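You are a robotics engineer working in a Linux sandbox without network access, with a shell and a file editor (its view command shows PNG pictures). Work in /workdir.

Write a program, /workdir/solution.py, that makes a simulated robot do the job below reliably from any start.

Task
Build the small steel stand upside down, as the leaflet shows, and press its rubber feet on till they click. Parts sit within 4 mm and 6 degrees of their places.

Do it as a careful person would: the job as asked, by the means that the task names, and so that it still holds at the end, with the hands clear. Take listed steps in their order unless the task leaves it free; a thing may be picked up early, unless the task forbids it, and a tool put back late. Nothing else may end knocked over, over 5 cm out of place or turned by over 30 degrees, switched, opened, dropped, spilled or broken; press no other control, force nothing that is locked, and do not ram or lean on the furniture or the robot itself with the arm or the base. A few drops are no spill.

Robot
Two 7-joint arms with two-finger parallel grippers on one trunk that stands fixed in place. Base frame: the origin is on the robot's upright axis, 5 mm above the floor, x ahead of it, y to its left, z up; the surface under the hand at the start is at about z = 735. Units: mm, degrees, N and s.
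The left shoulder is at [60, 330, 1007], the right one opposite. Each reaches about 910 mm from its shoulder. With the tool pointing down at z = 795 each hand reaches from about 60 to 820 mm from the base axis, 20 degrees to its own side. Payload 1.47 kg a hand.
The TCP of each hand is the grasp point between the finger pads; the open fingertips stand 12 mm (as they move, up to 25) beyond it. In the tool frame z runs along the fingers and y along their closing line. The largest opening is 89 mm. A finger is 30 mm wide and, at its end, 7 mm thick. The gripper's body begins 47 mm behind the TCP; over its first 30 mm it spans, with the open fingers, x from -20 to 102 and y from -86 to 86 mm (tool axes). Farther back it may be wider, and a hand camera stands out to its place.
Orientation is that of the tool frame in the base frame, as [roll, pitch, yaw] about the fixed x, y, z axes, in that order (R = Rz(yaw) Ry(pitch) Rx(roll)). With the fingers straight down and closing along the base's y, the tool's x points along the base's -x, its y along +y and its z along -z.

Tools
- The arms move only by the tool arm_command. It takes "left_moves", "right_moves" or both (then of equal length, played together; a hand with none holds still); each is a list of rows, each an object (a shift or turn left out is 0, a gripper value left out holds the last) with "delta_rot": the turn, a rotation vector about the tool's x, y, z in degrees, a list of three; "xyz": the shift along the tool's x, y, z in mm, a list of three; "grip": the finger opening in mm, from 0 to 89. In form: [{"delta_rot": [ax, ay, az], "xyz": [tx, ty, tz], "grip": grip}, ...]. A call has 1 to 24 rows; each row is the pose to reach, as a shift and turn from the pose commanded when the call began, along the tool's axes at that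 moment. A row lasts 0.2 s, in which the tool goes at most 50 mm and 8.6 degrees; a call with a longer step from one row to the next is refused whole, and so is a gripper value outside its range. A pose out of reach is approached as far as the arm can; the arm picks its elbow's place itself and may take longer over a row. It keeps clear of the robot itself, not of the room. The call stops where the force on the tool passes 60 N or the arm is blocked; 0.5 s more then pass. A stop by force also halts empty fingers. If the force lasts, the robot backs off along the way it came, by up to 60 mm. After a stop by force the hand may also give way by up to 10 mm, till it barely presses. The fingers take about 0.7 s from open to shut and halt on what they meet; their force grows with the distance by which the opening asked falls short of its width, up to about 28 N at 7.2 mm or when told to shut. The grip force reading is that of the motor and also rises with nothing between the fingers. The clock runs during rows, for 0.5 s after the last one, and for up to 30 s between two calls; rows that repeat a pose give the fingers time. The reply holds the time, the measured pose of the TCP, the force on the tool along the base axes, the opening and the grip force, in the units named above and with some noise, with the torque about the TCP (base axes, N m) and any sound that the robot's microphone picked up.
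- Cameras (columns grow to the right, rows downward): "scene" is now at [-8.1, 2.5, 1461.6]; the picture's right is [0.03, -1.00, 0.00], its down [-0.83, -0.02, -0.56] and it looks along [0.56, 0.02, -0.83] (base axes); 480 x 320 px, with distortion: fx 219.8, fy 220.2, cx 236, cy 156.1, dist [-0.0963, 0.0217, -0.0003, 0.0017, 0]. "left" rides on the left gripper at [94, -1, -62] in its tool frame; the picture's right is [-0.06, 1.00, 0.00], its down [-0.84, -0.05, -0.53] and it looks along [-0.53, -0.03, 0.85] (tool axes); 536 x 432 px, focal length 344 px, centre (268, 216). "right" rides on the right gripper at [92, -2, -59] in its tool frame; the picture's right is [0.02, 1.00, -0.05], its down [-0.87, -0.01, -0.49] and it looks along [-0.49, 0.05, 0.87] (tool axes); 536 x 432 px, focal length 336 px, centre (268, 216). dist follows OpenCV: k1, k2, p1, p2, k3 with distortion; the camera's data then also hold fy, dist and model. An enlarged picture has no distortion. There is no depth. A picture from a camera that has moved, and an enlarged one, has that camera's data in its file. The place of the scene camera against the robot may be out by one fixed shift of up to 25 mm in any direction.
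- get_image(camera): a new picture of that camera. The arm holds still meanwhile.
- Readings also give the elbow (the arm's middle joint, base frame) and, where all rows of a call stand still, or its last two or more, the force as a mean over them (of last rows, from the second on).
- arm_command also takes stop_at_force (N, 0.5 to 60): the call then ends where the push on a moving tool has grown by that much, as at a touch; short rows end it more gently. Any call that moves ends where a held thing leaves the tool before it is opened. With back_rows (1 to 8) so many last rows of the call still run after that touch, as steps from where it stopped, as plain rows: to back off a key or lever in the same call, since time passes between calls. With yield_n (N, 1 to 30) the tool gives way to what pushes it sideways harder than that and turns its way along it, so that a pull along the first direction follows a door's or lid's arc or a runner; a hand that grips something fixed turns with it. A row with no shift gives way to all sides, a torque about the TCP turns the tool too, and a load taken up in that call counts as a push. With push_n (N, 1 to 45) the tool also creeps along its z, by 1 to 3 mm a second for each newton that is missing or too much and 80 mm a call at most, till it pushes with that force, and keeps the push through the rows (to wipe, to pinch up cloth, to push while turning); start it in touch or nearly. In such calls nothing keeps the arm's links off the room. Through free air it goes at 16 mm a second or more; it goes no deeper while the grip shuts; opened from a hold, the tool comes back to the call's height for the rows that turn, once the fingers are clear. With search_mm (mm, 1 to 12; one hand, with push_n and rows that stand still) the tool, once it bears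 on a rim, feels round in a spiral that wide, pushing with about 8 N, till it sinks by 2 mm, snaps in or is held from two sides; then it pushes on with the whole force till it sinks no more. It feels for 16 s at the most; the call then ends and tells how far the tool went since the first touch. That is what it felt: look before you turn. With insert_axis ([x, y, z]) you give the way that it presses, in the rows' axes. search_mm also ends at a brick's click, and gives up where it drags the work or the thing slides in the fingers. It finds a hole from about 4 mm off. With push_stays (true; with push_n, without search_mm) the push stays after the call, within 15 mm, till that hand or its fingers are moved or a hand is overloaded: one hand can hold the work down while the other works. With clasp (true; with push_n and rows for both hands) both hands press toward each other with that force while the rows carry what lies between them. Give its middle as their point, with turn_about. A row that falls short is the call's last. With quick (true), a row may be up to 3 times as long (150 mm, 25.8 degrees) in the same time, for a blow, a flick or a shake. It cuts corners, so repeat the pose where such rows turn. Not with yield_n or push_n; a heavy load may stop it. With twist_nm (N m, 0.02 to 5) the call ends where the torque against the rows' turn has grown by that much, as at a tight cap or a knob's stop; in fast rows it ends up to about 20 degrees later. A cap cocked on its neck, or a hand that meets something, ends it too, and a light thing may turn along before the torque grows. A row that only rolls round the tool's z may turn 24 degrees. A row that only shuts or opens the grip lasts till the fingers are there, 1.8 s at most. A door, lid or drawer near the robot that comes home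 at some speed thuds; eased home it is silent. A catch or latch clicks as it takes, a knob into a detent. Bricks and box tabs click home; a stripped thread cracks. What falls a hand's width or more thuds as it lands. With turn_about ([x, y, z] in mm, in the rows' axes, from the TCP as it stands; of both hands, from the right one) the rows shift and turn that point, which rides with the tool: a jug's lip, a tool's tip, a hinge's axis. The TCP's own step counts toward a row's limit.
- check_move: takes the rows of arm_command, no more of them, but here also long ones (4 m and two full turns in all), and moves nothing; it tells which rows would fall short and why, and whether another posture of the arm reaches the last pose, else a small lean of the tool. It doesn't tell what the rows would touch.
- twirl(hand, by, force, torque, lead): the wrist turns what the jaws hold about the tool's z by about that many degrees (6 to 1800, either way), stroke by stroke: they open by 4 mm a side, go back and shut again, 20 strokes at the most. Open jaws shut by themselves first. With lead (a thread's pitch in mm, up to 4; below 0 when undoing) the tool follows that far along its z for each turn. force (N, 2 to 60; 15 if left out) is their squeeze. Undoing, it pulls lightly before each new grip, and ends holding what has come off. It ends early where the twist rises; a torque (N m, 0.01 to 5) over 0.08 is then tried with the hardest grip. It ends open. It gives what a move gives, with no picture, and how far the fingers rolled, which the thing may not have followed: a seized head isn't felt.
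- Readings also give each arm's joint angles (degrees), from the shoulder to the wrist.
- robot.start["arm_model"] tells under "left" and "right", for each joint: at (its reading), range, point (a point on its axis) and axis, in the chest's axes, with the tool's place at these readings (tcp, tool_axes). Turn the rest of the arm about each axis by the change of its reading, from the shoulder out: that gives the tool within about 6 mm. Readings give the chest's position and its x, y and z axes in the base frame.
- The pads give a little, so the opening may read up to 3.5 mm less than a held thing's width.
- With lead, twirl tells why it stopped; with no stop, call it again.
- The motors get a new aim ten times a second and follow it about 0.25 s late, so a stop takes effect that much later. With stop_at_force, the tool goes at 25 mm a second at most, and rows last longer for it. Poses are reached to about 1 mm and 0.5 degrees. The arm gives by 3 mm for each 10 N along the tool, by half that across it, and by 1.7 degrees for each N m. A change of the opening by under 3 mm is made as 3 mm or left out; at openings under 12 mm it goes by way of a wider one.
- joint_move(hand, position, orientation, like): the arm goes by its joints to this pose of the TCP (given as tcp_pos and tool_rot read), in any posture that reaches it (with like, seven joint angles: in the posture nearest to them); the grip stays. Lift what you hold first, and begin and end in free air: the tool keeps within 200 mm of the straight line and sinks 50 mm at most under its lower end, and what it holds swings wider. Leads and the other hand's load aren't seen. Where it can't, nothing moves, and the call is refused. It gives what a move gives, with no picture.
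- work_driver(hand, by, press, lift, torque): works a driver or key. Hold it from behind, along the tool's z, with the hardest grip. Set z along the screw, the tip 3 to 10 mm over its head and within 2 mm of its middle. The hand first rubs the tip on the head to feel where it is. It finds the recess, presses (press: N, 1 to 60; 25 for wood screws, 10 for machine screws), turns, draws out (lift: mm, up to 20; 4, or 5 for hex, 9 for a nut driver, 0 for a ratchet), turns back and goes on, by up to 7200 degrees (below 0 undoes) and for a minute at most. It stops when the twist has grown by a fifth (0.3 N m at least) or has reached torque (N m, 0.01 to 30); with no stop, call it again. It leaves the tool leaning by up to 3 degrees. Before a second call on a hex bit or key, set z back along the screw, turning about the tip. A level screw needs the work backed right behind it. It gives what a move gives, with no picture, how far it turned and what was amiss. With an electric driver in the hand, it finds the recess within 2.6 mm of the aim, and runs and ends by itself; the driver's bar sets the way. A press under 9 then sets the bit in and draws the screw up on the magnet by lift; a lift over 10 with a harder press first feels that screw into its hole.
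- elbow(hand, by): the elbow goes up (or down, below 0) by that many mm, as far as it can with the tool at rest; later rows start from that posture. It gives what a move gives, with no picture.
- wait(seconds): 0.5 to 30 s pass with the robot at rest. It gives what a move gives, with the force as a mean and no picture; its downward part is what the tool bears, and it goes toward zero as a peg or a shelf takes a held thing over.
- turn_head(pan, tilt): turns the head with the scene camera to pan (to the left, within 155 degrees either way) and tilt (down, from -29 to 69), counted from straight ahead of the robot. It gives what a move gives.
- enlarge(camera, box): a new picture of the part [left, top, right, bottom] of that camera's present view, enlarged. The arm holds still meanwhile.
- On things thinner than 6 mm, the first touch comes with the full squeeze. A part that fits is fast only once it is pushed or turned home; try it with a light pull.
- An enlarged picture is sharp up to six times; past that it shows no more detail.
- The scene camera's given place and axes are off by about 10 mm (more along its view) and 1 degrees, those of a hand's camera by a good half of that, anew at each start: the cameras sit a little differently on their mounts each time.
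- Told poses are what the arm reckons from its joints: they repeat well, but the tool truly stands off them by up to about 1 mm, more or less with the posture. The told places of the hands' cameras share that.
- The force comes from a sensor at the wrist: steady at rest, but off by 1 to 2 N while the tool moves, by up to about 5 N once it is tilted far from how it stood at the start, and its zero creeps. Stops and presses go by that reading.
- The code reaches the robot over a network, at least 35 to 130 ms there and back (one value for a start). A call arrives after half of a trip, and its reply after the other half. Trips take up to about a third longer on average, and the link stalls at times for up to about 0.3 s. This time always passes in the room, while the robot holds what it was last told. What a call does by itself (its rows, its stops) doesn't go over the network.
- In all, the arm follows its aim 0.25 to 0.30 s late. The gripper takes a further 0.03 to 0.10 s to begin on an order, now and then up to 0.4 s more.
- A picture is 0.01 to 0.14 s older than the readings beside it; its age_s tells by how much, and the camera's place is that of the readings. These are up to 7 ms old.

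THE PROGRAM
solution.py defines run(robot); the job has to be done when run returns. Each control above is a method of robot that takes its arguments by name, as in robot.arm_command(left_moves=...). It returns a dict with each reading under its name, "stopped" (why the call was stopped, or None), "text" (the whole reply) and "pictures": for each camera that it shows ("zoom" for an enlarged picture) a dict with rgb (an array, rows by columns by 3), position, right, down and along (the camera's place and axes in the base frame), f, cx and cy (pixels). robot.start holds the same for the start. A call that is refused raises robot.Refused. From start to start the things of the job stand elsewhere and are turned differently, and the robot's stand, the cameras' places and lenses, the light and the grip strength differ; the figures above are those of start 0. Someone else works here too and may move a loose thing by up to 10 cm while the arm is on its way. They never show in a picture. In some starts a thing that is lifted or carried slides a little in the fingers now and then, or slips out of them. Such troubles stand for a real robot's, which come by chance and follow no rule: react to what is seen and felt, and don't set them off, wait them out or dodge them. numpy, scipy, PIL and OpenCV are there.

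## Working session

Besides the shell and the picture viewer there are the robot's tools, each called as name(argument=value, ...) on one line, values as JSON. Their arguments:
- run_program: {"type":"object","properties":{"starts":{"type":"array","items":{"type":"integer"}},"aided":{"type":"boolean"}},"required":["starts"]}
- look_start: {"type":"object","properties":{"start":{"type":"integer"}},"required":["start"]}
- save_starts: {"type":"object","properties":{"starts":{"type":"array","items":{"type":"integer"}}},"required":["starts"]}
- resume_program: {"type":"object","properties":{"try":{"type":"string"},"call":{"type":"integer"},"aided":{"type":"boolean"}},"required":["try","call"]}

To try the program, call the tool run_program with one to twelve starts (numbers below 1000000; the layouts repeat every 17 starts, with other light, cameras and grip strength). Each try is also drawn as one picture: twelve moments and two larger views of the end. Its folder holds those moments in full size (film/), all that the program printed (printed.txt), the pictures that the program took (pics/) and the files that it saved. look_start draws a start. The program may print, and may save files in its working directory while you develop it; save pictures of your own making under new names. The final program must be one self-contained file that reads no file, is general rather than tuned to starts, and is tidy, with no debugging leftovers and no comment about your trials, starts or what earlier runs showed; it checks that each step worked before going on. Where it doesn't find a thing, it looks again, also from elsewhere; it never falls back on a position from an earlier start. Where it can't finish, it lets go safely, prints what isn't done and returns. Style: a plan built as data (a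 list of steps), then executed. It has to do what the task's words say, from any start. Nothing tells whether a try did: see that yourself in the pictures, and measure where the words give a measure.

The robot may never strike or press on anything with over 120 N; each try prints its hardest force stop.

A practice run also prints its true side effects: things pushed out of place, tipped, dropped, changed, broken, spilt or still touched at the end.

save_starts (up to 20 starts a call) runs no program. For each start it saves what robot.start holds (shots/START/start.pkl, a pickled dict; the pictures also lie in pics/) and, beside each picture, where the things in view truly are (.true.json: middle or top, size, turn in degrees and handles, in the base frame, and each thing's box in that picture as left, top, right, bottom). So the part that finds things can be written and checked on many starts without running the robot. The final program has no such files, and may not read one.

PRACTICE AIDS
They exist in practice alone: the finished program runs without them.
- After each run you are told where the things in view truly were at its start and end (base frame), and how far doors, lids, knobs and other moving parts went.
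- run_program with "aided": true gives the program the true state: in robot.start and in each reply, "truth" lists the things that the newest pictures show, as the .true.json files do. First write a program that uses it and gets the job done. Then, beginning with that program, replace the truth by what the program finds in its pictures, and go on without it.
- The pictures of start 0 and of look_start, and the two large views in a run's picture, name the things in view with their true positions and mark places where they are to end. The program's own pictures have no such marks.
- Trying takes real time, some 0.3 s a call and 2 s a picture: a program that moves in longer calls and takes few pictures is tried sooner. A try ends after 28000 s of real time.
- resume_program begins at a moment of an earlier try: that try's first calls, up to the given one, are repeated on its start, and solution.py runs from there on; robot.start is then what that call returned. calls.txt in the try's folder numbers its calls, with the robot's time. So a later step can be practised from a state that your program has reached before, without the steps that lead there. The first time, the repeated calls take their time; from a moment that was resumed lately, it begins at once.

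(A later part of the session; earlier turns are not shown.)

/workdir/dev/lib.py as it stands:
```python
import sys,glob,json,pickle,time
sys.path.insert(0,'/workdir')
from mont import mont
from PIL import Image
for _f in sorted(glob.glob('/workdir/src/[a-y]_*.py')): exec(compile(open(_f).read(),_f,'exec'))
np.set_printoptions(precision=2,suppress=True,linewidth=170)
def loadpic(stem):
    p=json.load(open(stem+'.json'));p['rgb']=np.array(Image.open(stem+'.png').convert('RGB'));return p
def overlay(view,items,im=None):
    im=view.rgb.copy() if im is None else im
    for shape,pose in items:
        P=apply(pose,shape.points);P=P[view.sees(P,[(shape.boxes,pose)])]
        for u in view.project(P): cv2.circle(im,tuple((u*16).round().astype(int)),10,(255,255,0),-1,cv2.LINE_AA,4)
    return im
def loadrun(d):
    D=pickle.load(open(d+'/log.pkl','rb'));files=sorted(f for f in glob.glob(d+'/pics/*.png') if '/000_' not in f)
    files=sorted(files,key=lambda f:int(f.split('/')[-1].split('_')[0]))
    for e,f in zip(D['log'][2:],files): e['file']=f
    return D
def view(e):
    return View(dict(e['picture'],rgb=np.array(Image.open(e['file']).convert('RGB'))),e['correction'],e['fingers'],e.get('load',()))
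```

```bash
cd /workdir && cat src/f_job.py
```

```text
# ---------------------------------------------------------------------------- the job

# How far off a part is expected to be, as three shifts and three turns.
IN_FINGERS = [4, 1.5, 4, 0.2, 4, 0.2]
SLID = [1.5, 1.5, 4, 0.01, 0.01, 0.01]
STANDING = [2, 2, 1, 0.7, 0.7, 3]
SEATED = [2, 2, 2, 1, 1, 3]
FAINT_FIT, CLEAR_FIT, SURE_FIT = 0.28, 0.4, 0.52
OFFSETS = [(0, 0), (0, 0), (1.3, 0), (-1.3, 0), (0, 1.2), (0, -1.2), (2.6, 0), (-2.6, 0)]
HARDEST_PRESS = 51.0


class Job:
    """The steps of the job. One hand works at a time while the other waits at its own side."""

    def __init__(self, robot):
        self.hands = [Hand(robot, side) for side in ("right", "left")]
        self.hand = self.hands[1]
        self.bench, self.doubted = None, None

    def park(self):
        self.hand.travel(shift(*(self.hand.shoulder + (350, 130 * self.hand.sign, 90))) @ tool_down(0))

    def use(self, hand):
        if hand is not self.hand:
            self.park()
            self.hand = hand
        return hand

    def change_cost(self, hand):
        return 0.4 * (hand is not self.hand)

    def room(self, part, more=()):
        return Room(self.bench, [*self.bench.bodies(part), *more], self.hands)

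    # Looking

    def find_frame(self):
        """Finds the frame, and uses it to measure the kit's scale and how each camera sits on its hand."""
        for hand in self.hands:
            hand.correction = np.eye(4)
        hand, level = self.use(self.hands[0]), TABLE - BOARD[0][2]
        for x, y in (500, -50), (450, -220), (450, 120), (650, -50), (330, -50):
            choices = [(yaw, lean, (30 - lean) / 15) for yaw in range(0, 360, 20) for lean in (30, 15, 0)]
            hand.travel(hand.viewpoint(np.array([x, y, level]), 470, choices)[1])
            found = spot_frame(hand.look(), level)
            if found:
                break
        else:
            raise Trouble("the frame is nowhere to be seen")
        frame, shape, results = found[0], Shape(KIT["frame"], 4.0), []
        for hand in self.hands:
            middle, views = frame[:3, 3] + 15 * UP, []
            ahead = heading(middle - self.use(hand).shoulder)
            for around, lean, distance in (125, 0, 350), (60, 30, 450), (0, 15, 310), (-65, -10, 370), (-130, 15, 400):
                choices = [(ahead - hand.sign * around * share, lean + more, abs(more) / 15 + 3 * (1 - share))
                           for share in (1, 0.85, 0.7, 0.5, 0.3) for more in range(-30, 31, 5)]
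                hand.travel(hand.viewpoint(middle, distance, choices)[1])
                views.append(hand.look(apply(frame, corners(shape.hull) * 1.12)))
            frame, scale, hand.correction, _ = calibrate_afresh(shape, frame, views)
            pivot = hand.sight_fingers()
            frame, scale, hand.correction, support = calibrate(shape, frame, scale, views, hand.correction, pivot)
            if support < SURE_FIT:
                raise Trouble("the pictures of the frame do not agree")
            results.append([*frame[:3, 3], heading(frame[:, 0]), scale])
        *place, yaw, scale = np.mean(results, 0)
        self.bench = Bench(shift(*place) @ turn(z=yaw), scale)
        for hand in self.hands:
            hand.ceiling, hand.beyond_board = self.bench.ceiling, self.bench.beyond_board

    def look_at(self, point, distance=400, yaws=range(0, 360, 20), leans=(30, 15, 0)):
        """Points whichever camera is handier at a point, from above unless told otherwise."""
        choices = [(yaw, lean, abs(lean - leans[0]) / 15) for yaw in yaws for lean in leans]
        options = {hand: hand.viewpoint(point, distance, choices) for hand in self.hands}
        hand = min(options, key=lambda hand: options[hand][0] + self.change_cost(hand))
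        if np.isfinite(options[hand][0]):
            with contextlib.suppress(FellShort):
                self.use(hand).travel(options[hand][1])
        if self.hand.opening < WIDE_OPEN - 5:
            self.hand.grip(WIDE_OPEN)
        return self.hand

    def search(self, kinds, points, distance=400):
        """If parts of these kinds are missing, looks at the points; gives the places in doubt, likeliest first."""
        bench, doubts = self.bench, []
        if set(kinds) & set(bench.missing()):
            views = [self.look_at(point, distance).look() for point in points]
            bench.review(views)
            for fits in bench.plain_fits, bench.odd_fits, bench.high_fits:
                for kind in bench.missing():
                    doubts += bench.find(kind, views, fits)
        return [place for _, place in sorted(doubts, key=first, reverse=True)]

    def find_parts(self, kinds):
        """Looks for the missing parts of these kinds: where a part was last lost, then ever more widely."""
        def around(point, reach):
            return [point + apply(turn(z=yaw), (reach, 0, 0)) for yaw in (60, 180, 300)]

        bench = self.bench
        sweeps = [[apply(bench.frame, (x * self.hand.sign, y, 0))
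                   for k, x in enumerate(columns) for y in (rows[::-1] if k % 2 else rows)]
                  for columns, rows in ((range(-400, 401, 160), (-80, 100)), (range(-480, 481, 160), (-150, 10, 150)))]
        if bench.vacated:
            sweeps.insert(0, around(np.array([*bench.vacated[-1][:2], bench.level]), 70))
        for sweep in sweeps:
            doubts = self.search(kinds, sweep)
            for _ in range(2):
                if doubts:
                    self.search(kinds, around(doubts[0], 45), 300)
                    doubts = [place for place in doubts if norm(place - doubts[0]) > 80]

    def sight(self, part, views, leeway, close_up=None):
        """Corrects a part's pose by the views; tells whether they show it there."""
        pose, support = best_fit(close_up or part.shape, part.pose, views, leeway, 5, self.bench.screens(part))
        coloured = part.kind != "sleeve" and colour_share(Part(part.kind, part.shape, pose), views) > 0.55
        seen = support > (FAINT_FIT if coloured and not close_up else SURE_FIT)
        if seen:
            part.pose = pose
        return seen

    def inspect(self, part):
        """A close look at a loose part and at what lies round it: is it still there, and which way up?"""
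        bench = self.bench
        hand = self.look_at(part.middle, 300)
        missing = bench.missing()
        bench.review([hand.look()])
        if bench.missing() != missing or part not in bench.parts:
            self.find_parts(set(bench.missing()) - set(missing))
            raise Trouble("a part was not where it had been")
        views = [hand.look(part.outline(10)), *self.side_views(part)]
        if not self.sight(part, views, LOOSE):
            bench.forget(part)
            raise Trouble(f"the {part.kind} was not where it seemed to be")
        as_known, flipped = (evidence(part.shape, pose, views, bench.screens(part))
                             for pose in (part.pose, part.pose @ part.shape.flip))
        if part.kind != "sleeve" and flipped > as_known + 0.03 * part.upright * abs(as_known):
            part.pose = part.pose @ part.shape.flip
            self.sight(part, views, LOOSE)
        part.pose = levelled(part.pose, part.middle, min(5, np.degrees(3.2 / part.shape.radius)))

    def side_views(self, part):
        """Two slanting views from opposite sides; of a part that lies, they show its ends."""
        axis = part.pose[:3, 2] if abs(part.pose[2, 2]) < 0.9 else np.cross(UP, part.middle - self.hand.shoulder)
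        return [self.look_at(part.middle, 340, heading(axis) + end + np.arange(-45, 46, 15), (-5, 10))
                .look(part.outline(10)) for end in (0, 180)]

    def check_seat(self, part, number):
        """Sees that a part sits in its seat: from where the hand is, else from above, else from the sides."""
        seat, views = self.bench.seat(part.kind, number), [self.hand.look(part.outline(10))]
        for more in (list, lambda: [self.look_at(part.middle, 300).look(part.outline(10))],
                     lambda: self.side_views(part)):
            views += more()
            seen = self.sight(part, views, SEATED)
            if seen and sits(part, seat):
                part.seat = number
                return
        part.seat = None
        if not seen:
            self.bench.forget(part)
        raise Trouble(f"the {part.kind} does not sit in its seat")

    def check_load(self, target=None):
        """Measures how the held part sits in the fingers; gives the pictures.

        With a target, it looks before and after going there, to see the part against two backgrounds.
        A small part is taken not to have turned in the fingers unless that fits clearly better.
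        A rail has to fit well, as its flanges alone fit anywhere along its length.
        """
        hand, part = self.hand, self.hand.load
        views = [hand.look(part.outline(16))]
        if target is not None:
            hand.go(target, 10)
            views.append(hand.look(part.outline(16)))
        fit = functools.partial(
            best_fit, HeldShape(part.shape, hand.within), part.pose, [view.carried_to(hand.pose) for view in views],
            reach=5, bodies=self.bench.screens(part), axes=hand.pose @ shift(z=PAD), thrift=0.02)
        pose, support = fit(IN_FINGERS)
        if part.shape.radius < 50:
            slid, slid_support = fit(SLID)
            pose = slid if slid_support > support - 0.1 - 0.03 * norm(turn_of(inv(slid) @ pose)) else pose
        if support < max(CLEAR_FIT, 0.75 - 0.08 * len(part.tried) if "rail" in part.kind else 0):
            raise NotSeen(f"the {part.kind} is not seen in the fingers")
        hand.hold(part, inv(hand.pose) @ pose)
        return views

    # Handling

    def pick(self, part, carry):
        hand, stance = self.use(carry.hand), carry.pick
        part.tried.append(carry)
        part.pose = part.pose @ stance.likeness
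        near = part.pose @ stance.tool @ shift(z=-APPROACH)
        hand.travel(near)
        hand.grip(stance.opening)
        hand.go(near)
        close_up = HeldShape(part.shape, inv(stance.tool)) if part.shape.radius > 50 else None
        if not self.sight(part, [hand.look(part.outline(10))], [3, 3, 0.5, 0.01, 0.01, 3], close_up):
            self.bench.forget(part)
            raise Trouble(f"the {part.kind} was no longer there")
        if hand.feel(part.pose @ stance.tool, 5, 6):
            raise Trouble(f"the fingers met something on their way to the {part.kind}")
        hand.grip(0)
        if abs(hand.opening - carry.grasp.width) > 4 or hand.opening < 0.4 * carry.grasp.width:
            raise Trouble(f"the fingers did not close on the {part.kind}")
        x, _, z = (inv(hand.pose) @ part.pose @ stance.tool)[:3, 3]
        hand.hold(part, shift(x, 0, z) @ inv(carry.grasp.pose))
        part.seat = None
        for step in self.room(part).way_up(part, hand):
            if hand.feel(shift(*step) @ hand.pose, 5, 15):
                raise Trouble(f"the {part.kind} did not come up freely")

    def let_go(self, opening):
        hand = self.hand
        hand.load = None
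        hand.grip(opening)
        hand.go(hand.pose @ shift(z=-APPROACH), 12)

    def set_down(self, spot, stance):
        hand, part, spot = self.hand, self.hand.load, spot @ stance.likeness
        hand.travel(spot @ inv(hand.within))
        with contextlib.suppress(NotSeen):
            self.check_load(shift(z=40) @ spot @ inv(hand.within))
        hand.feel(shift(z=-5) @ spot @ inv(hand.within), 3, 4)
        self.let_go(stance.opening)
        part.pose = levelled(part.pose, part.middle, 25)

    def put_back(self):
        """Sets the held part down on a free spot of the board: flat if the grip allows, else as it hangs."""
        hand, part = self.hand, self.hand.load
        room, grasp = self.room(part), Grasp(0, inv(hand.within), hand.opening, (0,))
        spots = room.free_spots(part, stances_of(part.kind))
        if not spots:
            raise Trouble(f"there is no place to set the {part.kind} down")
        options = [(spot, room.stances(part, shift(z=5) @ spot, grasp, (0,), (14, 8))[hand]) for spot in spots]
        spot, stance = min(options, key=lambda option: option[1].cost - 3 * option[0][2, 2])
        if np.isfinite(stance.cost):
            self.set_down(spot, stance)
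            return
        tool = min((placed(tool_down(heading(spot[:, 1]) + yaw), apply(spot, part.shape.middle))
                    for spot in spots for yaw in (90, -90)), key=hand.strain)
        hand.travel(tool)
        hand.feel(tool, 5, 4)
        self.let_go(hand.opening + 12)

    def move_aside(self, part, carry, spot):
        self.pick(part, carry)
        self.set_down(spot, carry.place)
        part.tried.pop()

    def pairs(self, kind):
        """Shares the free seats among the loose parts so that the arm that is near a part can reach its seat."""
        bench = self.bench
        parts, free = bench.loose(kind), bench.free_seats(kind)
        costs = np.zeros((len(parts), len(free)))
        for (i, part), (j, number) in itertools.product(enumerate(parts), enumerate(free)):
            shoulder = min((hand.shoulder for hand in self.hands), key=lambda point: norm(point - part.middle))
            seat = bench.seat(kind, number)[:3, 3]
            costs[i, j] = norm(seat - shoulder) ** 2 + 0.2 * norm(seat - part.middle) ** 2
        return [(parts[i], free[j]) for i, j in zip(*linear_sum_assignment(costs))]

    def make_room(self):
        """Moves aside the parts that the growing stand would put out of the hands' reach."""
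        bench, stand = self.bench, []
        for kind, seats in SEATS.items():
            for part, number in self.pairs(kind) if stand else ():
                seat = bench.seat(kind, number)
                now, later = (self.room(part, more).carry(part, part.pose, seat).cost for more in ((), stand))
                if later > now + 1.3:
                    self.inspect(part)
                    cost, carry, spot = self.room(part).detour(part, seat, self.room(part, stand))
                    if cost < later:
                        self.move_aside(part, carry, spot)
            stand += [(bench.shapes[kind].boxes, bench.seat(kind, number)) for number in range(len(seats))]

    def free(self, part):
        """Moves aside a part that is hemmed in, after what hems it in: its neighbours, or the stand's upper parts."""
        bench, own = self.bench, Solids([part.hull])
        while True:
            close = [other for other in bench.loose() if other is not part and own.gaps(Solids([other.hull]))[0] < 13]
            fitted = [kind for kind in SEATS if bench.seated(kind)]
            if fitted and bench.beyond_stand(part.middle) < 80:
                close += sorted(bench.seated(fitted[-1]).values(), key=lambda other: norm(other.middle - part.middle))
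            for each in [part, *close]:
                _, carry, spot = self.room(each).way_out(each)
                if carry.hand:
                    self.move_aside(each, carry, spot)
                    break
            else:
                raise Trouble(f"there is no way to grasp the {part.kind}")
            if each is part:
                return

    def fit(self, kind, count):
        """Brings the number of fitted parts of this kind up to count; parts that were taken off go back first."""
        wanted = {each: len(SEATS[each]) for each in itertools.takewhile(kind.__ne__, SEATS)} | {kind: count}
        detours = 0
        while lacking := [each for each in wanted if len(self.bench.seated(each)) < wanted[each]]:
            detours = 0 if self.advance(lacking[0], 3 + 2 * detours) else detours + 1
            if detours > 4:
                raise Trouble(f"the {lacking[0]} could not be laid ready")

    def rank(self, carry, part):
        """Parts in the stand go first, then those that it is about to hem in, then the easiest."""
        urgency = np.interp(self.bench.beyond_stand(part.middle), (20, 40, 110), (30, 6, 0))
        return min(carry.cost, 20) + self.change_cost(carry.hand) - urgency

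    def advance(self, kind, bearable):
        """Fits the next loose part of a kind or, if that is too awkward, lays it ready; tells whether it is fitted."""
        bench = self.bench
        self.find_parts([kind])
        options = [(self.room(part).carry(part, part.pose, bench.seat(kind, number)), part, number)
                   for part, number in self.pairs(kind)]
        if not options:
            raise Trouble(f"no loose {kind} is to be found")
        _, part, number = min(options, key=lambda option: self.rank(*option[:2]))
        self.inspect(part)
        seat, room = bench.seat(kind, number), self.room(part)
        carry = room.carry(part, part.pose, seat)
        if carry.cost > bearable:
            cost, *way = room.detour(part, seat, room)
            if cost < carry.cost + 1:
                self.move_aside(part, *way)
                return False
        if not carry.hand:
            self.free(part)
            return False
        seat = seat @ carry.place.likeness
        clear = bench.beyond_stand(part.middle) > 30
        views = self.leg_views(self.use(carry.hand), part, seat, seat @ carry.grasp.pose) if clear else []
        self.pick(part, carry)
        self.insert(part, number, carry.place, views)
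        return True

    def leg_views(self, hand, part, seat, tool):
        """Pictures from two sides of each leg that the part goes on, with the hand turned as it will be then."""
        views = []
        for hole, side in itertools.product(apply(seat, part.holes), () if part.kind == "leg" else SIGNS):
            top = np.array([*hole[:2], self.bench.level + LEG_TOP * self.bench.scale])
            with contextlib.suppress(FellShort):
                hand.travel(hand.peek(top, side, tool))
            views.append(hand.look(top + corners(np.array([block(20, 20, -20, 5)]))))
        return views

    def find_mouths(self, seat, holes, views):
        """The poses of the sockets' mouths or legs' tops that go with the held part's holes."""
        bench, load = self.bench, self.hand.load
        if load.kind == "leg":
            mouth = placed(bench.frame, np.array([*seat[:2, 3], bench.level + SOCKET_TOP * bench.scale]))
            if not views:
                return [mouth]
            bodies = [part.body for part in bench.parts if part is not load]
            frame, support = best_fit(bench.shapes["frame"], bench.frame, views, [2, 2, 1, 0.1, 0.1, 0.3], 3.5,
                                      bodies, mouth)
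            if support < CLEAR_FIT:
                raise Trouble("the socket is not to be seen")
            return [frame @ inv(bench.frame) @ mouth]
        mouths = []
        for hole in apply(seat, holes):
            leg = min(bench.seated("leg").values(), key=lambda leg: norm(leg.middle - hole))
            top = shift(z=leg.shape.size[2])
            pose, support = best_fit(bench.leg_end, leg.pose, views, STANDING, 3.5, bench.screens(leg, load),
                                     leg.pose @ top)
            if support < CLEAR_FIT:
                self.doubted = leg
                raise Trouble("the end of a leg is not to be seen")
            leg.pose = pose
            mouths.append(pose @ top)
        return mouths

    def insert(self, part, number, stance, views):
        """Puts the held part in its seat, lets go and sees that it sits."""
        hand, seat = self.hand, self.bench.seat(part.kind, number) @ stance.likeness
        hand.sounds.clear()
        self.lower(part, seat, views)
        self.let_go(stance.opening)
        part.pose = seat
        self.check_seat(part, number)
        part.clicked = hand.heard_click()

    def lower(self, part, seat, views):
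        """Takes the held part to its seat and puts it in; where it sticks, it looks again and tries a little aside."""
        hand, holes = self.hand, part.holes
        for tries, offset in enumerate(OFFSETS):
            if tries or not views:
                views = self.leg_views(hand, part, seat, seat @ inv(hand.within))
            hand.travel(seat @ inv(hand.within))
            entering = entries(seat, holes, self.find_mouths(seat, holes, views))[0] @ inv(hand.within)
            with contextlib.suppress(FellShort):
                hand.go(shift(z=30) @ entering, 15)
            views = (views or [hand.look()]) + self.check_load(shift(z=14) @ entering)
            mouths = self.find_mouths(seat, holes, views)
            poses = [entry @ shift(*offset) for entry in entries(seat, holes, mouths)]
            end = shift(z=seat[2, 3] - poses[-1][2, 3]) @ poses[-1]
            if self.room(part).touches(end @ inv(hand.within), round(hand.opening)):
                raise Trouble(f"the {part.kind} has slid too far in the fingers")
            if self.thread(poses) and self.slide_home(end):
                return
            if hand.feel(shift(z=poses[-1][2, 3] + 14 - part.pose[2, 3]) @ hand.pose, 5, 25):
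                break
        raise Trouble(f"the {part.kind} would not go on")

    def thread(self, poses):
        """Lowers the held part's holes past the mouths, one after the other; tells whether it went."""
        hand, part = self.hand, self.hand.load
        rubbing = {"foot": 6, "sleeve": 4}.get(part.kind, 2)
        for pose in poses:
            tool = pose @ inv(hand.within)
            hand.line_up(shift(z=3.5) @ tool, apply(hand.within, part.holes))
            free = hand.force[2]
            if hand.feel(shift(z=-5) @ tool, 2, rubbing + 3) or hand.force[2] - free > rubbing:
                return False
        self.check_load()
        return apply(part.pose, part.holes)[:, 2].max() < poses[-1][2, 3] - 2

    def slide_home(self, end):
        """Lowers the threaded part until it bears; tells whether it got far enough to be let go."""
        hand, part = self.hand, self.hand.load
        if not hand.feel(shift(z=5) @ end @ inv(hand.within), 5, 12):
            hand.feel(shift(z=-1.5) @ end @ inv(hand.within), 2, 6)
        return part.pose[2, 3] - end[2, 3] < {"foot": 6, "sleeve": 25}.get(part.kind, 4)

    def press(self, number):
        """Presses a foot home with the shut fingertips, a little harder each time, until it clicks."""
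        self.fit("foot", len(SEATS["foot"]))
        foot = self.bench.seated("foot")[number]
        if foot.clicked:
            return
        top, room = apply(foot.pose, (0, 0, foot.shape.size[2])), self.room(foot)
        options = []
        for hand, yaw, lean in itertools.product(self.hands, range(0, 360, 30), (0, -8, 8, -16, 16)):
            tool = shift(*top) @ tool_down(yaw, lean) @ shift(x=15 * np.sign(lean), z=-fingertip(0))
            cost = hand.strain(tool) + room.crowding(tool, 0) + abs(lean) / 6 + self.change_cost(hand) / 2
            options.append((cost + 0.7 * foot.pressed_by.count(hand), hand, tool))
        _, hand, tool = min(options, key=first)
        foot.pressed_by.append(hand)
        self.use(hand).travel(tool)
        hand.grip(0)
        hand.go(shift(z=10) @ tool, 15)
        hand.sounds.clear()
        free = hand.force[2]
        for _ in range(14 if hand.feel(shift(z=-10) @ tool, 3, 6) else 0):
            lacking = HARDEST_PRESS - (hand.force[2] - free)
            if hand.heard_click() or lacking < 2:
                break
            if hand.follow(hand.path(shift(z=hand.pose[2, 3] - tool[2, 3] - min(3.0, lacking / 6)) @ tool, 2)):
                break
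        hand.command([{"xyz": (hand.pose[2, :3] * up).tolist()} for up in range(8, 49, 8)])
        foot.clicked = hand.heard_click()
        if not foot.clicked:
            self.check_seat(foot, number)
            raise Trouble("the foot did not click")

    def recover(self):
        """Frees the hand after a mishap: what it still holds is set down, what it has lost is looked for."""
        hand, part = self.hand, self.hand.load
        hand.command([{}] * 3)
        if part and hand.opening < 1:
            hand.load = None
            self.bench.forget(part)
        if hand.load:
            hand.feel(shift(z=min(hand.lifted(hand.pose)[2, 3] - hand.pose[2, 3], 70)) @ hand.pose, 5, 20)
            self.put_back()
        elif hand.squeezing:
            hand.grip(hand.opening + 12)
        hand.rise()
        leg, self.doubted = self.doubted, None
        if leg:
            self.check_seat(leg, leg.seat)

    def withdraw(self):
        self.recover()
        self.park()


def entries(seat, holes, mouths):
    """For each hole, the part's pose as that hole reaches its mouth; a rail goes on one end first."""
    if len(holes) == 1:
        yaw = (heading(mouths[0][:, 0]) - heading(seat[:, 0]) + 45) % 90 - 45
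        return [placed(turn(z=yaw) @ seat, mouths[0][:3, 3])]
    near, far = (mouth[:3, 3] for mouth in mouths)
    level = turn(z=heading(near - far))
    dip = turn(y=np.degrees(8.5 / norm(near - far)))
    return [shift(*near) @ level @ dip @ shift(*-holes[0]), shift(*far) @ level @ shift(*-holes[1])]


def sits(part, seat):
    """Whether a part is within 4 mm and 6 degrees of a seat; a foot stands a little higher until it is pressed."""
    off = norm(part.middle - apply(seat, part.shape.middle) - 1.5 * UP * (part.kind == "foot"))
    return off < 4 and min(norm(turn_of(inv(seat @ each) @ part.pose)) for each in part.likenesses) < 6


def fitting(kind):
    return [(f"fit {kind} {count}", Job.fit, kind, count) for count in range(1, len(SEATS[kind]) + 1)]


TRIES = 12
PLAN = [
    ("find the frame", Job.find_frame),
    ("find the parts", Job.find_parts, list(SEATS)),
    ("make room for the stand", Job.make_room),
    *fitting("leg"),
    ("make room for the rails", Job.make_room),
    *fitting("long rail"),
    *fitting("short rail"),
    *fitting("sleeve"),
    *fitting("foot"),
    *[(f"press foot {n + 1} till it clicks", Job.press, n) for n in range(len(SEATS["foot"]))],
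    ("take the hands away", Job.withdraw),
]


def attempt(job, refusal, name, step, *arguments):
    """Carries out one step of the plan, trying again after a mishap; tells whether it is done."""
    for tries in range(TRIES):
        try:
            if tries:
                job.recover()
            step(job, *arguments)
            return True
        except (Trouble, refusal) as trouble:
            print(f"{name}: {trouble}")
    return False


def run(robot):
    job = Job(robot)
    for done, step in enumerate(PLAN):
        if not attempt(job, robot.Refused, *step):
            attempt(job, robot.Refused, "let go", Job.withdraw)
            print("Not done:", "; ".join(name for name, *_ in PLAN[done:]))
            return
    print("The stand is built and its feet are pressed on.")
```

```bash
cd /workdir && cat src/e_plan.py && cat src/d_hand.py
```

```text
# ---------------------------------------------------------------------------- choosing grasps

APPROACH = 45.0
TOO_AWKWARD = 9.0
ALMOST_LYING, ALMOST_FLAT = turn(y=105), turn(x=68)
Grasp = namedtuple("Grasp", "cost pose width rolls")
Stance = namedtuple("Stance", "cost likeness tool opening")
Carry = namedtuple("Carry", "cost hand grasp pick place", defaults=(np.inf, None, None, None, None))


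@functools.lru_cache(None)
def hand_solids(opening):
    return Solids([(hand_boxes(opening), np.eye(4))])


@functools.lru_cache(None)
def grasps(kind, shape):
    """Poses of the tool in a part's axes, best first. The pads' middle is PAD beyond the TCP.

    A rail is best held where the camera sees one of its holes, a leg so that it sees the lower end.
    A rail can also be pinched by one flange; the tool may then come in rolled, as the flange turns
    to lie flat between the pads. A part that lies on its side can be taken across its height.
    """
    top, width, options = shape.size[2], 2 * shape.boxes[0, 1, 1], []
    own = Solids([(shape.boxes, np.eye(4))])

    def add(cost, spot, width, rolls=(0,), across=0):
        pose = shift(*spot) @ turn(x=90 * across) @ tool_down(0, lean) @ shift(z=-PAD)
        gaps = hand_solids(round(width) + 2).gaps(own, pose)
        pad = np.mgrid[-14:15:2, 0:1, TIP - 29:TIP:2].reshape(3, -1).T + (0, 0.5 - width / 2, 0)
        if gaps.min() > 0 and gaps[8:].min() > 6 and (across or shape.holds(apply(pose, pad)).sum() >= 25):
            options.append(Grasp(cost + min(abs(lean), 90) / 120, pose, width, rolls))

    for lean in range(-30, 41, 10) if "rail" in kind else range(-165, 181, 15):
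        hang = (TIP - PAD) * abs(np.cos(np.radians(lean))) + 15 * abs(np.sin(np.radians(lean)))
        if "rail" in kind:
            for aside, cost in (0, 0), (-20, 0.5), (20, 0.8), (-40, 1.0), (-55, 1.4):
                x, cost = max(10, shape.size[0] / 2 - 100) + aside, cost + (lean / 25) ** 2
                add(cost, (x, 0, hang + 2), width)
                add(cost + 0.7, (x, 0, hang + 5), width)
                for s in SIGNS:
                    add(cost + 2, (x, s * (width / 2 - 1.2), hang + 4), 2.4, (0, 15 * s, 30 * s))
        elif kind == "leg":
            for (z, cost), x in itertools.product(((top - 22, 0), (0.45 * top, 1.5), (22, 1.5)), (0, -6, 6, -12, 12)):
                add(cost + abs(x) / 25 + 2.0 * (30 < abs(lean) <= 90), (x, 0, z), width)
        elif kind == "foot" or abs(lean) <= 90:
            deep = top - 10 if kind == "sleeve" else hang + 3.5 if abs(lean) <= 90 else top - hang - 3.5
            for x, z in itertools.product((0, -9, 9, -15, 15), (0, -7, 3)):
                add((abs(x) + abs(z)) / 25 + 0.6 * (abs(x) > 9), (x, 0, deep + z * np.sign(91 - abs(lean))), width)
        if kind != "leg" and abs(lean) <= 30:
            for x, s in itertools.product((0, -9, 9), SIGNS if "rail" in kind else (1,)):
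                add(2 + abs(x) / 25, (x, -s * (hang - 1), top / 2), top, across=s)
    return sorted(options, key=first)


class Room:
    """The space that the hands have among the given bodies, coming straight from above."""

    def __init__(self, bench, bodies, hands):
        self.bench, self.hands = bench, hands
        pillars = [(boxes - [[0, 0, 200 * (pose[2, 2] > 0.999)], [0, 0, 0]], pose) for boxes, pose in bodies]
        robot = [(np.array([block(70, 70, -300, 0)]), shift(*hand.shoulder)) for hand in hands]
        self.bodies, self.things = Solids(bodies), Solids(pillars + robot)
        table = np.array([block(2000, 2000, -100, bench.board[0, 0, 2])])
        self.ground = Solids([(bench.board, bench.frame), (table, bench.frame)])

    def touches(self, tool, opening):
        return hand_solids(opening).gaps(self.things, tool).min() < -2

    def blocks(self, part, offsets):
        """Whether the part would run into something at any of these shifts."""
        solid = Solids([part.body])
        least = min(solid.gaps(self.bodies).min(), 0) - 2.5
        return any(solid.gaps(self.bodies, shift(*offset)).min() < least for offset in offsets)

    def way_up(self, part, hand):
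        """The steps that lift a gripped part clear and, where it lies under a collar or a rail, draw it aside."""
        lift = UP * (35 if part.pose[2, 3] < self.bench.level + 60 else 75)
        solid, best = Solids([part.body]), (-np.inf, [lift])
        for reach, yaw in [(0, 0), *itertools.product((10, 20, 35, 50, 70), range(0, 360, 30))]:
            aside = apply(turn(z=yaw), (reach, 0, 0))
            way = [lift + share * aside for share in (0.25, 0.5, 0.75, 1) if reach]
            if best[0] < 3 - reach / 100 and not self.blocks(part, way):
                gap = min(solid.gaps(self.things, shift(*(lift + aside))).min(), 3)
                if not any(self.touches(shift(*offset) @ hand.pose, round(hand.opening)) for offset in way):
                    best = max(best, (max(gap, -1) - reach / 100, [lift, aside] if reach else [lift]), key=first)
        return best[1]

    def crowding(self, tool, opening):
        """About 0 where the hand has plenty of room, infinite where it would touch something.

        Reaching out past the board also counts, as other things stand there.
        """
        solids = hand_solids(opening)
        finger = np.arange(len(solids.half)) < 4
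        if (solids.gaps(self.ground, tool) < np.where(finger, 1.0, 8.0)).any():
            return np.inf
        gaps = np.minimum(*(solids.gaps(self.things, tool @ shift(z=-back)) for back in (0, APPROACH)))
        tight = np.clip(np.where(finger, (7 - gaps) / 6, (18 - gaps) / 14), 0, None).max()
        points = apply(tool, corners(hand_boxes(opening)))
        height = points[..., 2] - self.bench.level
        overhang = np.minimum(self.bench.past_board(points) - height / 4, 2 * (TALLEST + 15 - height)).max()
        return 1.5 * tight ** 2 + (max(overhang, 0) / 70) ** 2 if tight < 1 else np.inf

    def stances(self, part, pose, grasp, rolls, spares, lift=0):
        """For each hand, the best way to meet the part at this pose by this grasp, with reach left for a lift."""
        best = {hand: Stance(np.inf, None, None, None) for hand in self.hands}
        openings = sorted({max(round(grasp.width) + spare, 14) for spare in spares})
        for likeness, roll in itertools.product(part.likenesses, rolls):
            held = grasp.pose @ shift(z=TIP) @ turn(x=-roll) @ shift(z=-TIP)
            tool = pose @ likeness @ held
            odd = abs(roll) / 60 + 1.5 * (tool[2, 0] < -0.6) if tool[2, 2] < 0.05 else np.inf
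            strains = {hand: hand.strain(shift(z=lift) @ tool) + odd for hand in self.hands if np.isfinite(odd)}
            strains = {hand: strain for hand, strain in strains.items() if strain < best[hand].cost}
            for opening in openings if strains else ():
                crowding = self.crowding(tool, opening) + (openings[-1] - opening) / 25
                for hand, strain in strains.items():
                    if strain + crowding < best[hand].cost:
                        best[hand] = Stance(strain + crowding, likeness, held, opening)
        return best

    def carry(self, part, start, end):
        """The best hand and grasp for taking a part from one pose to another; its cost may be infinite."""
        best, lift = Carry(), {"foot": 0, "leg": 20}.get(part.kind, 45)
        buried = start is part.pose and self.blocks(part, np.outer((8, 16, 24, 32), UP))
        for grasp in () if buried else grasps(part.kind, part.shape):
            if grasp.cost > best.cost:
                break
            if min((end @ likeness @ grasp.pose)[2, 2] for likeness in part.likenesses) > 0.05:
                continue
            picks = self.stances(part, start, grasp, grasp.rolls, (20, 13, 8))
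            if grasp.cost + min(pick.cost for pick in picks.values()) >= best.cost:
                continue
            for hand, place in self.stances(part, end, grasp, (0,), (14, 8), lift).items():
                failures = sum(tried.hand is hand and angle(tried.grasp.pose[:3, 2], grasp.pose[:3, 2]) < 5
                               for tried in part.tried)
                cost = grasp.cost + picks[hand].cost + place.cost + 0.7 * failures
                if cost < min(best.cost, TOO_AWKWARD):
                    best = Carry(cost, hand, grasp, picks[hand], place)
        return best

    def free_spots(self, part, stances):
        """Poses on the board, each well apart from its like, where the part would lie in the clear; nearest first."""
        bench, orientations, spots = self.bench, [], []
        for stance, yaw in itertools.product(stances, range(0, 360, 45)):
            if not any(np.allclose(turn(z=yaw) @ stance @ likeness, other)
                       for likeness in part.likenesses for other in orientations):
                orientations.append(turn(z=yaw) @ stance)
        solid = Solids([(part.shape.hull, np.eye(4))])
        for orientation in orientations:
            half, free = abs(orientation[:3, :3]) @ part.shape.size / 2, []
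            for x, y in itertools.product(range(-360, 361, 20), range(-140, 101, 20)):
                on_board = (np.abs([x, y]) + half[:2] + 12 < bench.board[0, 1, :2]).all()
                aside = (np.abs([x, y]) - half[:2] - SPAN * bench.scale).max()
                pose = bench.frame @ shift(x, y, half[2]) @ orientation @ shift(*-part.shape.middle)
                if on_board and aside > 35 and (gap := solid.gaps(self.things, pose, 50.0)[0]) > 14:
                    free.append((norm(pose[:3, 3] - part.middle) / 15 - gap - min(aside, 130) / 3, pose))
            while free:
                spots.append(min(free, key=first))
                free = [spot for spot in free if norm(spot[1] - spots[-1][1]) > 110]
        return [pose for _, pose in sorted(spots, key=first)]

    def way_out(self, part, onward=lambda spot: 0):
        """The best way to a free spot, given what it costs to go on from there: the cost, the carry and the spot."""
        best, stances = (np.inf, Carry(), None), stances_of(part.kind)[:1 if part.upright else 2]
        if part.kind == "foot" and part.pose[2, 2] < -0.8:
            stances = [ALMOST_LYING]
        elif "rail" in part.kind and abs(part.pose[2, 1]) > 0.8:
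            stances = [ALMOST_FLAT]
        for tried, spot in enumerate(self.free_spots(part, stances)):
            if best[0] < 1 + tried / 2:
                break
            further = onward(spot)
            if further < best[0]:
                carry = self.carry(part, part.pose, spot)
                best = min(best, (carry.cost + further, carry, spot), key=first)
        return best

    def detour(self, part, end, later):
        """The best way out from where the part can go on to its end, in the room that there is later."""
        return self.way_out(part, lambda spot: later.carry(part, spot, end).cost)


# ---------------------------------------------------------------------------- the hands

PAD, TIP = 13.0, 25.0
WIDE_OPEN = 85.0
TABLE = 735.0


class Trouble(Exception):
    """A step did not go as it should."""


class FellShort(Trouble):
    """The arm did not get all the way."""


class NotSeen(Trouble):
    """The pictures don't show the part in the fingers."""


def fingertip(opening):
    """How far the fingertips stand beyond the TCP: they swing on links 55 mm long."""
    return np.sqrt(55.0 ** 2 - (opening / 2 - 9) ** 2) - 30


def hand_boxes(opening):
    """The hand in the tool's axes; the first two boxes are the fingertips."""
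    half, tip = opening / 2, fingertip(opening)
    fingers = [box(-15, 15, s * half, s * (half + thick), tip - back, tip - front)
               for thick, front, back in ((7, 0, 13), (12, 13, 42), (30, 42, 62), (45, 62, 100)) for s in SIGNS]
    body = [block(20, 50, -77, -47), block(38, 52, -150, -77), box(-58, -38, -18, 18, -118, -78),
            block(46, 50, -300, -150)]
    camera = [box(68, 115, -17, 17, -95, -52), box(38, 105, -8, 8, -122, -85)]
    return np.array(fingers + body + camera)


def fingertips(opening):
    """The two pads and the ends of the fingers, as the camera sees them."""
    half, tip = opening / 2, fingertip(opening)
    return Shape([box(-wide, wide, s * (half + inner), s * (half + outer), tip - 25, tip - short) for s in SIGNS
                  for wide, inner, outer, short in ((14.7, 0, 2, 0.5), (15.5, 2, 7, 0))], 1.5, above=tip - 14)


class HeldShape(Shape):
    """A shape between the pads. Its edges that touch them can't be told from theirs, and are left out."""

    def __init__(self, shape, within):
        super().__init__(shape.boxes, np.clip(shape.radius / 25, 1.2, 2.5))
        x, _, z = apply(within, self.points).T
        free = (abs(x) > 16) | (z > TIP + 0.5) | (abs(self.points[:, 1]) < self.boxes[0, 1, 1] - 0.1)
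        self.points, self.ways = self.points[free], self.ways[free]

    @staticmethod
    def support(hits, tries):
        """Often only one direction of edge is in view, so all of them count."""
        weights = 1 / np.sqrt(tries + 1)
        return hits @ weights / (tries @ weights + 0.5)


def swing(pose):
    """The turn that takes straight down to the tool's z, and the yaw that is left after it."""
    tilt = unit(np.cross(-UP, pose[:3, 2])) * angle(-UP, pose[:3, 2])
    return tilt, heading((turn(*-tilt) @ pose)[:, 0])


class Hand:
    """One arm with its gripper and camera. Every move starts from the measured pose."""

    def __init__(self, robot, side):
        self.robot, self.side = robot, side
        self.sign = 1 if side == "left" else -1
        self.sounds = []
        self.ceiling = lambda points: TABLE + TALLEST + 20
        self.beyond_board = lambda point: (abs(point[1]) - BOARD[1][0], 0)
        self.load, self.within = None, None
        joints = np.array(robot.start["arm_model"][side]["point"])
        self.shoulder = robot.start["chest position"] + joints[1]
        self.upper_arm, self.forearm = norm(joints[3] - joints[1]), norm(joints[4] - joints[3])
        self.read(robot.start)
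        self.correction = np.eye(4)
        self.lens = View(robot.start["pictures"][side], self.correction)
        self.told_mount = inv(self.pose) @ self.lens.told

    @property
    def mount(self):
        return self.told_mount @ self.correction

    def read(self, reply):
        self.pose, self.angles = shift(*reply[f"{self.side}_tcp_pos"]), list(reply[f"{self.side}_tool_rot"])
        self.pose[:3, :3] = Rotation.from_euler("xyz", self.angles, degrees=True).as_matrix()
        self.opening = reply[f"{self.side}_opening"]
        self.squeezing = reply[f"{self.side}_grasp_force"] > 8 or self.opening < 5
        self.force = np.array(reply[f"{self.side}_wrist_force"])
        self.elbow = np.array(reply[f"{self.side}_elbow"])
        self.joints = np.array(reply[f"{self.side}_joint angles"])
        self.sounds += [line for line in reply["text"].splitlines() if line.startswith("heard")]
        if self.load:
            self.load.pose = self.pose @ self.within

    def heard_click(self):
        return any("snap" in sound or "click" in sound for sound in self.sounds)

    def hold(self, part, within):
        self.load, self.within = part, within
        part.pose = self.pose @ within

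    def command(self, rows, **options):
        reply = self.robot.arm_command(**{f"{self.side}_moves": rows}, **options)
        self.read(reply)
        return reply["stopped"]

    def posture(self, pose):
        """With the elbow up: the wrist's place and the angles of its joints (twist, bend, roll)."""
        z = pose[:3, 2]
        offset = unit((pose[:3, 3] - self.shoulder) * (1, 1, 0))
        for _ in range(3):
            wrist = pose[:3, 3] - 247 * z - 76 * offset
            out = wrist - self.shoulder
            cosine = (out @ out + self.forearm ** 2 - self.upper_arm ** 2) / (2 * norm(out) * self.forearm)
            slope = np.arcsin(out[2] / norm(out)) - np.arccos(np.clip(cosine, -1, 1)) - np.radians(12.7)
            forearm = unit(out * (1, 1, 0)) * np.cos(slope) + UP * np.sin(slope)
            offset = unit(forearm - (forearm @ z) * z)
        twist = angle(np.cross(forearm, z), np.cross(UP, out))
        return wrist, twist, angle(forearm, z), heading(offset @ pose[:3, :2])

    def strain(self, pose):
        """How awkward a pose is: about 0 if easy, infinite if out of range or too near the waiting hand."""
        wrist, twist, bend, roll = self.posture(pose)
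        reach = norm(wrist - self.shoulder)
        across = (-self.sign * apply(pose, [(0, 0, 0), (50, 0, -75), (0, 0, -290)])[:, 1]).max()
        shares = np.clip([(reach - 540) / 95, (370 - reach) / 190, (40 - bend) / 24, (bend - 115) / 35,
                          (twist - 50) / 65, (abs(roll) - 70) / 85, (self.beyond_board(wrist)[0] - 30) / 120,
                          (across - 50) / 170], 0, None)
        return shares @ shares if shares.max() < 1 else np.inf

    def yaw_change(self, target):
        """The turn to the target, the way round that the last joint allows."""
        yaws = []
        for pose, roll in (self.pose, self.sign * self.joints[6]), (target, self.posture(target)[3]):
            near = heading(pose[:3, 3] - self.shoulder) + roll
            yaws.append(near + (swing(pose)[1] - near + 180) % 360 - 180)
        return yaws[1] - yaws[0]

    def path(self, target, stride):
        (tilt, yaw), start = swing(self.pose), self.pose[:3, 3]
        way, tilting, yawing = target[:3, 3] - start, swing(target)[0] - tilt, self.yaw_change(target)
        count = int(max(norm(way) / stride, (norm(tilting) + abs(yawing)) / 7.5)) + 1
        return [shift(*(start + u * way)) @ turn(*(tilt + u * tilting)) @ tool_down(yaw + u * yawing)
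                for u in np.arange(1, count + 1) / count]

    def follow(self, path, **options):
        steps = [inv(self.pose) @ pose for pose in path]
        rows = [{"xyz": step[:3, 3].tolist(), "delta_rot": turn_of(step).tolist()} for step in steps]
        stopped = self.command(rows, **options)
        if self.load and (self.opening < 1 or "left the tool" in str(stopped)):
            raise Trouble(f"the {self.load.kind} slipped out of the fingers")
        return stopped

    def untwist(self):
        """Turns the shoulder back against the upper arm before they wind up; small steps keep the tool in place."""
        for _ in range(int(abs(self.joints[2]) // 22) if abs(self.joints[2]) > 50 else 0):
            like = self.joints + 22 * np.sign(self.joints[2]) * np.array([1, 0, -1, 0, 0, 0, 0])
            with contextlib.suppress(self.robot.Refused):
                self.read(self.robot.joint_move(hand=self.side, position=self.pose[:3, 3].tolist(),
                                                orientation=self.angles, like=like.tolist()))

    def go(self, target, stride=40.0, high=False):
        """A straight move through free air that has to arrive; the elbow is kept from swinging out."""
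        arrivals = 0
        for _ in range(30):
            if high:
                self.untwist()
            if self.sign * (self.elbow - self.shoulder)[1] > 135:
                self.read(self.robot.elbow(hand=self.side, by=120))
            path = [self.lifted(pose) if high else pose for pose in self.path(target, stride)]
            folded = any(norm(self.posture(pose)[0] - self.shoulder) < 350 for pose in path)
            rows = 23 if not high else 3 if folded else 10
            arrivals += len(path) <= rows
            stopped = self.follow((path + [target])[:rows + 1])
            if stopped:
                raise Trouble(f"the {self.side} arm {stopped}")
            if arrivals and self.near(target, 4):
                return
            if arrivals > 2:
                break
        raise FellShort(f"the {self.side} arm fell short of its aim")

    def lifted(self, pose):
        """The pose raised until the hand and its load pass over everything on the board."""
        points = apply(pose, corners(hand_boxes(30)))
        if self.load:
            points = np.vstack([points, apply(pose @ self.within, corners(self.load.shape.hull))])
        return shift(z=max((self.ceiling(points) - points[..., 2]).max(), 0)) @ pose

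    def above(self, pose):
        """The pose lifted, and tipped outward or inward if the arm needs that to get there."""
        pivot = apply(pose @ self.within, self.load.shape.middle) if self.load else pose[:3, 3]
        hinge = unit(np.cross(pivot - self.shoulder, UP))
        poses = {tip: self.lifted(shift(*pivot) @ turn(*hinge * tip) @ shift(*-pivot) @ pose)
                 for tip in (0, 6, -6, 12, -12, 20, -20, 30, -30)}
        return poses[min(poses, key=lambda tip: self.strain(poses[tip]) + abs(tip) / 8)]

    def rise(self):
        if not self.near(self.lifted(self.pose), 5):
            self.go(self.above(self.pose))

    def travel(self, target):
        """Goes up, and then across to above the target."""
        self.rise()
        self.go(self.above(target), high=True)

    def near(self, target, distance):
        return norm(self.pose[:3, 3] - target[:3, 3]) < distance and norm(turn_of(inv(self.pose) @ target)) < 2

    def feel(self, target, stride, force):
        """A slow straight move that ends at a touch; tells whether there was one."""
        path = self.path(target, max(stride, norm(target[:3, 3] - self.pose[:3, 3]) / 21))
        return bool(self.follow((path + [target])[:24], stop_at_force=force))

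    def line_up(self, target, points):
        """Comes down on the target until the given points, in the tool's axes, are right above their aims.

        The joints stick in tiny moves, so each new try starts from higher up.
        """
        for rise in 0, 6, 10, 8:
            if rise:
                self.follow([shift(z=rise) @ target] * 2)
            self.follow(self.path(target, 3)[:23] + [target])
            if norm((apply(self.pose, points) - apply(target, points))[:, :2], axis=1).max() < 0.55:
                return

    def grip(self, opening):
        self.command([{"grip": float(opening)}])

    def look(self, points=None):
        """A picture: the whole view, or the part round the given points enlarged."""
        if points is None:
            picture = self.robot.get_image(camera=self.side)["pictures"][self.side]
        else:
            size = self.lens.size
            pixels = np.clip(self.lens.project(points, self.pose @ self.mount).reshape(-1, 2), 0, size)
            half = size / 2 * np.clip((np.ptp(pixels, axis=0) / size).max(), 1 / 6, 0.98)
            middle = np.clip((pixels.min(0) + pixels.max(0)) / 2, half, size - half)
            part = [int(round(edge)) for edge in (*(middle - half), *(middle + half))]
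            picture = self.robot.enlarge(camera=self.side, box=part)["pictures"]["zoom"]
        fingers = hand_boxes(self.opening + 1.5)[:6] + [[-1, 0, 0], [1, 0, 1]]
        return View(picture, self.correction, (fingers, self.pose), [self.load.body] if self.load else [])

    def sight_fingers(self):
        """Corrects the camera's place by where it sees the fingertips; gives their place in its axes, if it does."""
        offsets = []
        for opening in 62, 52, 42:
            self.grip(opening)
            tips = fingertips(self.opening)
            view = self.look(apply(self.pose, corners(tips.hull + [[-20], [20]])))
            pose, support = best_fit(tips, self.pose, [view], [2, 2, 3, 0.01, 0.01, 0.01], 3.5)
            if support > 0.35:
                offsets.append((self.pose - pose)[:3, 3] @ view.pose[:3, :3])
        if not offsets:
            return None
        self.correction = self.correction @ shift(*np.median(offsets, 0))
        return apply(inv(self.mount), (0, 0, TIP))

    def viewpoint(self, point, distance, choices):
        """The easiest of the (yaw, lean, cost) choices for pointing the camera at a point, as (cost, pose)."""
        options = []
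        for yaw, lean, cost in choices:
            ahead = tool_down(yaw, lean) @ self.mount @ shift(z=distance)
            pose = self.lifted(shift(*(point - ahead[:3, 3])) @ tool_down(yaw, lean))
            options.append((cost + self.strain(pose) + abs(self.yaw_change(pose)) / 400, pose))
        return min(options, key=first)

    def peek(self, point, side, tool):
        """A pose, turned about as the given one, from which the camera looks down past one side of the load."""
        lean = heading([-tool[2, 2], tool[2, 0]])
        tool = self.lifted(tool @ turn(y=np.clip(lean, -30, 60) - lean))
        camera = tool @ self.mount
        ray = min((camera[:3, :3] @ unit(np.array([0.36 * side, down, 1])) for down in (-0.3, 0.05)),
                  key=lambda ray: ray[2])
        return shift(*(point + ray * (camera[2, 3] - point[2]) / ray[2] - camera[:3, 3])) @ tool
```

```bash
cd /workdir && cat dev/t21.py dev/ed.py dev/findshow.py; ls runs | tail -20
```

```text
from t18 import *
run_=sys.argv[1]
for n in map(int,sys.argv[2:]):
    B,kind,V=setup(run_,n);k=len(B.parts)
    for h in H: h.ceiling,h.beyond_board=B.ceiling,B.beyond_board
    for fits in B.plain_fits,B.odd_fits,B.high_fits:
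        t=time.time();d=B.find(kind,V,fits);print(n,fits.__name__,[(p.middle,p.pose[2,:3]) for p in B.parts[k:]],[(round(float(s),2),m.round()) for s,m in d][:3],round(time.time()-t))
        if len(B.parts)>k: break
    for p in B.parts[k:]:
        R=Room(B,B.bodies(p),H);S=B.seat(kind,B.free_seats(kind)[0]);d=R.detour(p,S,R);print(sc(R.carry(p,p.pose,S)),d[0],sc(d[1]))
import glob
def sub(old,new,count=1):
    hits=[f for f in sorted(glob.glob('/workdir/src/*.py')) if old in open(f).read()]
    assert len(hits)==1,(hits,old[:80])
    s=open(hits[0]).read(); assert s.count(old)==count,(s.count(old),old[:80])
    open(hits[0],'w').write(s.replace(old,new))
def between(a,b,new):
    hits=[f for f in sorted(glob.glob('/workdir/src/*.py')) if a in open(f).read()]
    assert len(hits)==1,(hits,a[:80])
    s=open(hits[0]).read(); assert s.count(a)==1,a
    i=s.index(a); j=s.index(b,i+1) if b else len(s)
    open(hits[0],'w').write(s[:i]+new+s[j:])
import sys
exec(open('/workdir/dev/lib.py').read())
def setup(run_,n):
    D=loadrun('/workdir/runs/'+run_); B=Bench(D['F'],D['s']); f=D['fits'][n]
    for k,p,s in f['parts']:
        q=Part(k,B.shapes[k],p);q.seat=s;B.parts.append(q)
    return B,f['find'],[view(D['log'][i]) for i in f['views']]
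def crops(views,point,items,r=110,n=4):
    ims=[]
    for v in sorted(views,key=lambda v:norm(v.project(point)-v.centre))[:n]:
        u=v.project(point);R=r/v.pixel_size(point);s=190/R
        M=np.array([[s,0,190-s*u[0]],[0,s,190-s*u[1]]]);im=cv2.warpAffine(v.rgb,M,(380,380),flags=cv2.INTER_CUBIC)
        for shape,pose in items:
            P=apply(pose,shape.points);P=P[v.sees(P,[(shape.boxes,pose)])]
            for w in v.project(P)@M[:,:2].T+M[:,2]: cv2.circle(im,tuple((w*16).round().astype(int)),10,(255,255,0),-1,cv2.LINE_AA,4)
        ims.append(im)
    while len(ims)<n: ims.append(np.zeros_like(ims[0]))
    return np.hstack(ims)
if __name__=='__main__':
    rows=[]
    for a in sys.argv[1:]:
        run_,n,x,y,z=a.split(','); point=np.array([x,y,z],float)
        B,kind,views=setup(run_,int(n))
        covered=[v.silhouette([*B.bodies(),v.fingers],2) for v in views]; best=(-1,None)
        for i,(merit,*spot) in enumerate(B.patches(kind,views,covered,0)[:8]):
            d=norm((spot[0]-point)[:2]); s=f"{i} merit {merit:.2f} at {spot[0].round()} yaw {spot[1]:.0f} up {spot[2][2,2]:.0f} d {d:.0f}"
            if d<40:
                for m in B.match,B.match_propped:
                    t=time.time();pose,sup=m(kind,views,covered,*spot);p=Part(kind,B.shapes[kind],pose)
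                    s+=f" | sup {sup:.2f} col {colour_share(p,views,covered):.2f} err {norm(p.middle-point):.0f} {time.time()-t:.1f}s"; best=max(best,(sup,pose),key=first)
            print(s)
        rows.append(crops(views,point,[(B.shapes[kind],best[1])] if best[1] is not None else [],max(B.shapes[kind].radius*1.3,50)))
    Image.fromarray(np.vstack(rows)).save('/tmp/m.png')
027_start89
027_start92
027_start93
027_start95
028_start100
028_start101
028_start85
028_start94
028_start97
028_start99
029_start87
029_start90
029_start91
029_start96
029_start98
029_start99
030_start103
030_start106
030_start107
030_start109
```

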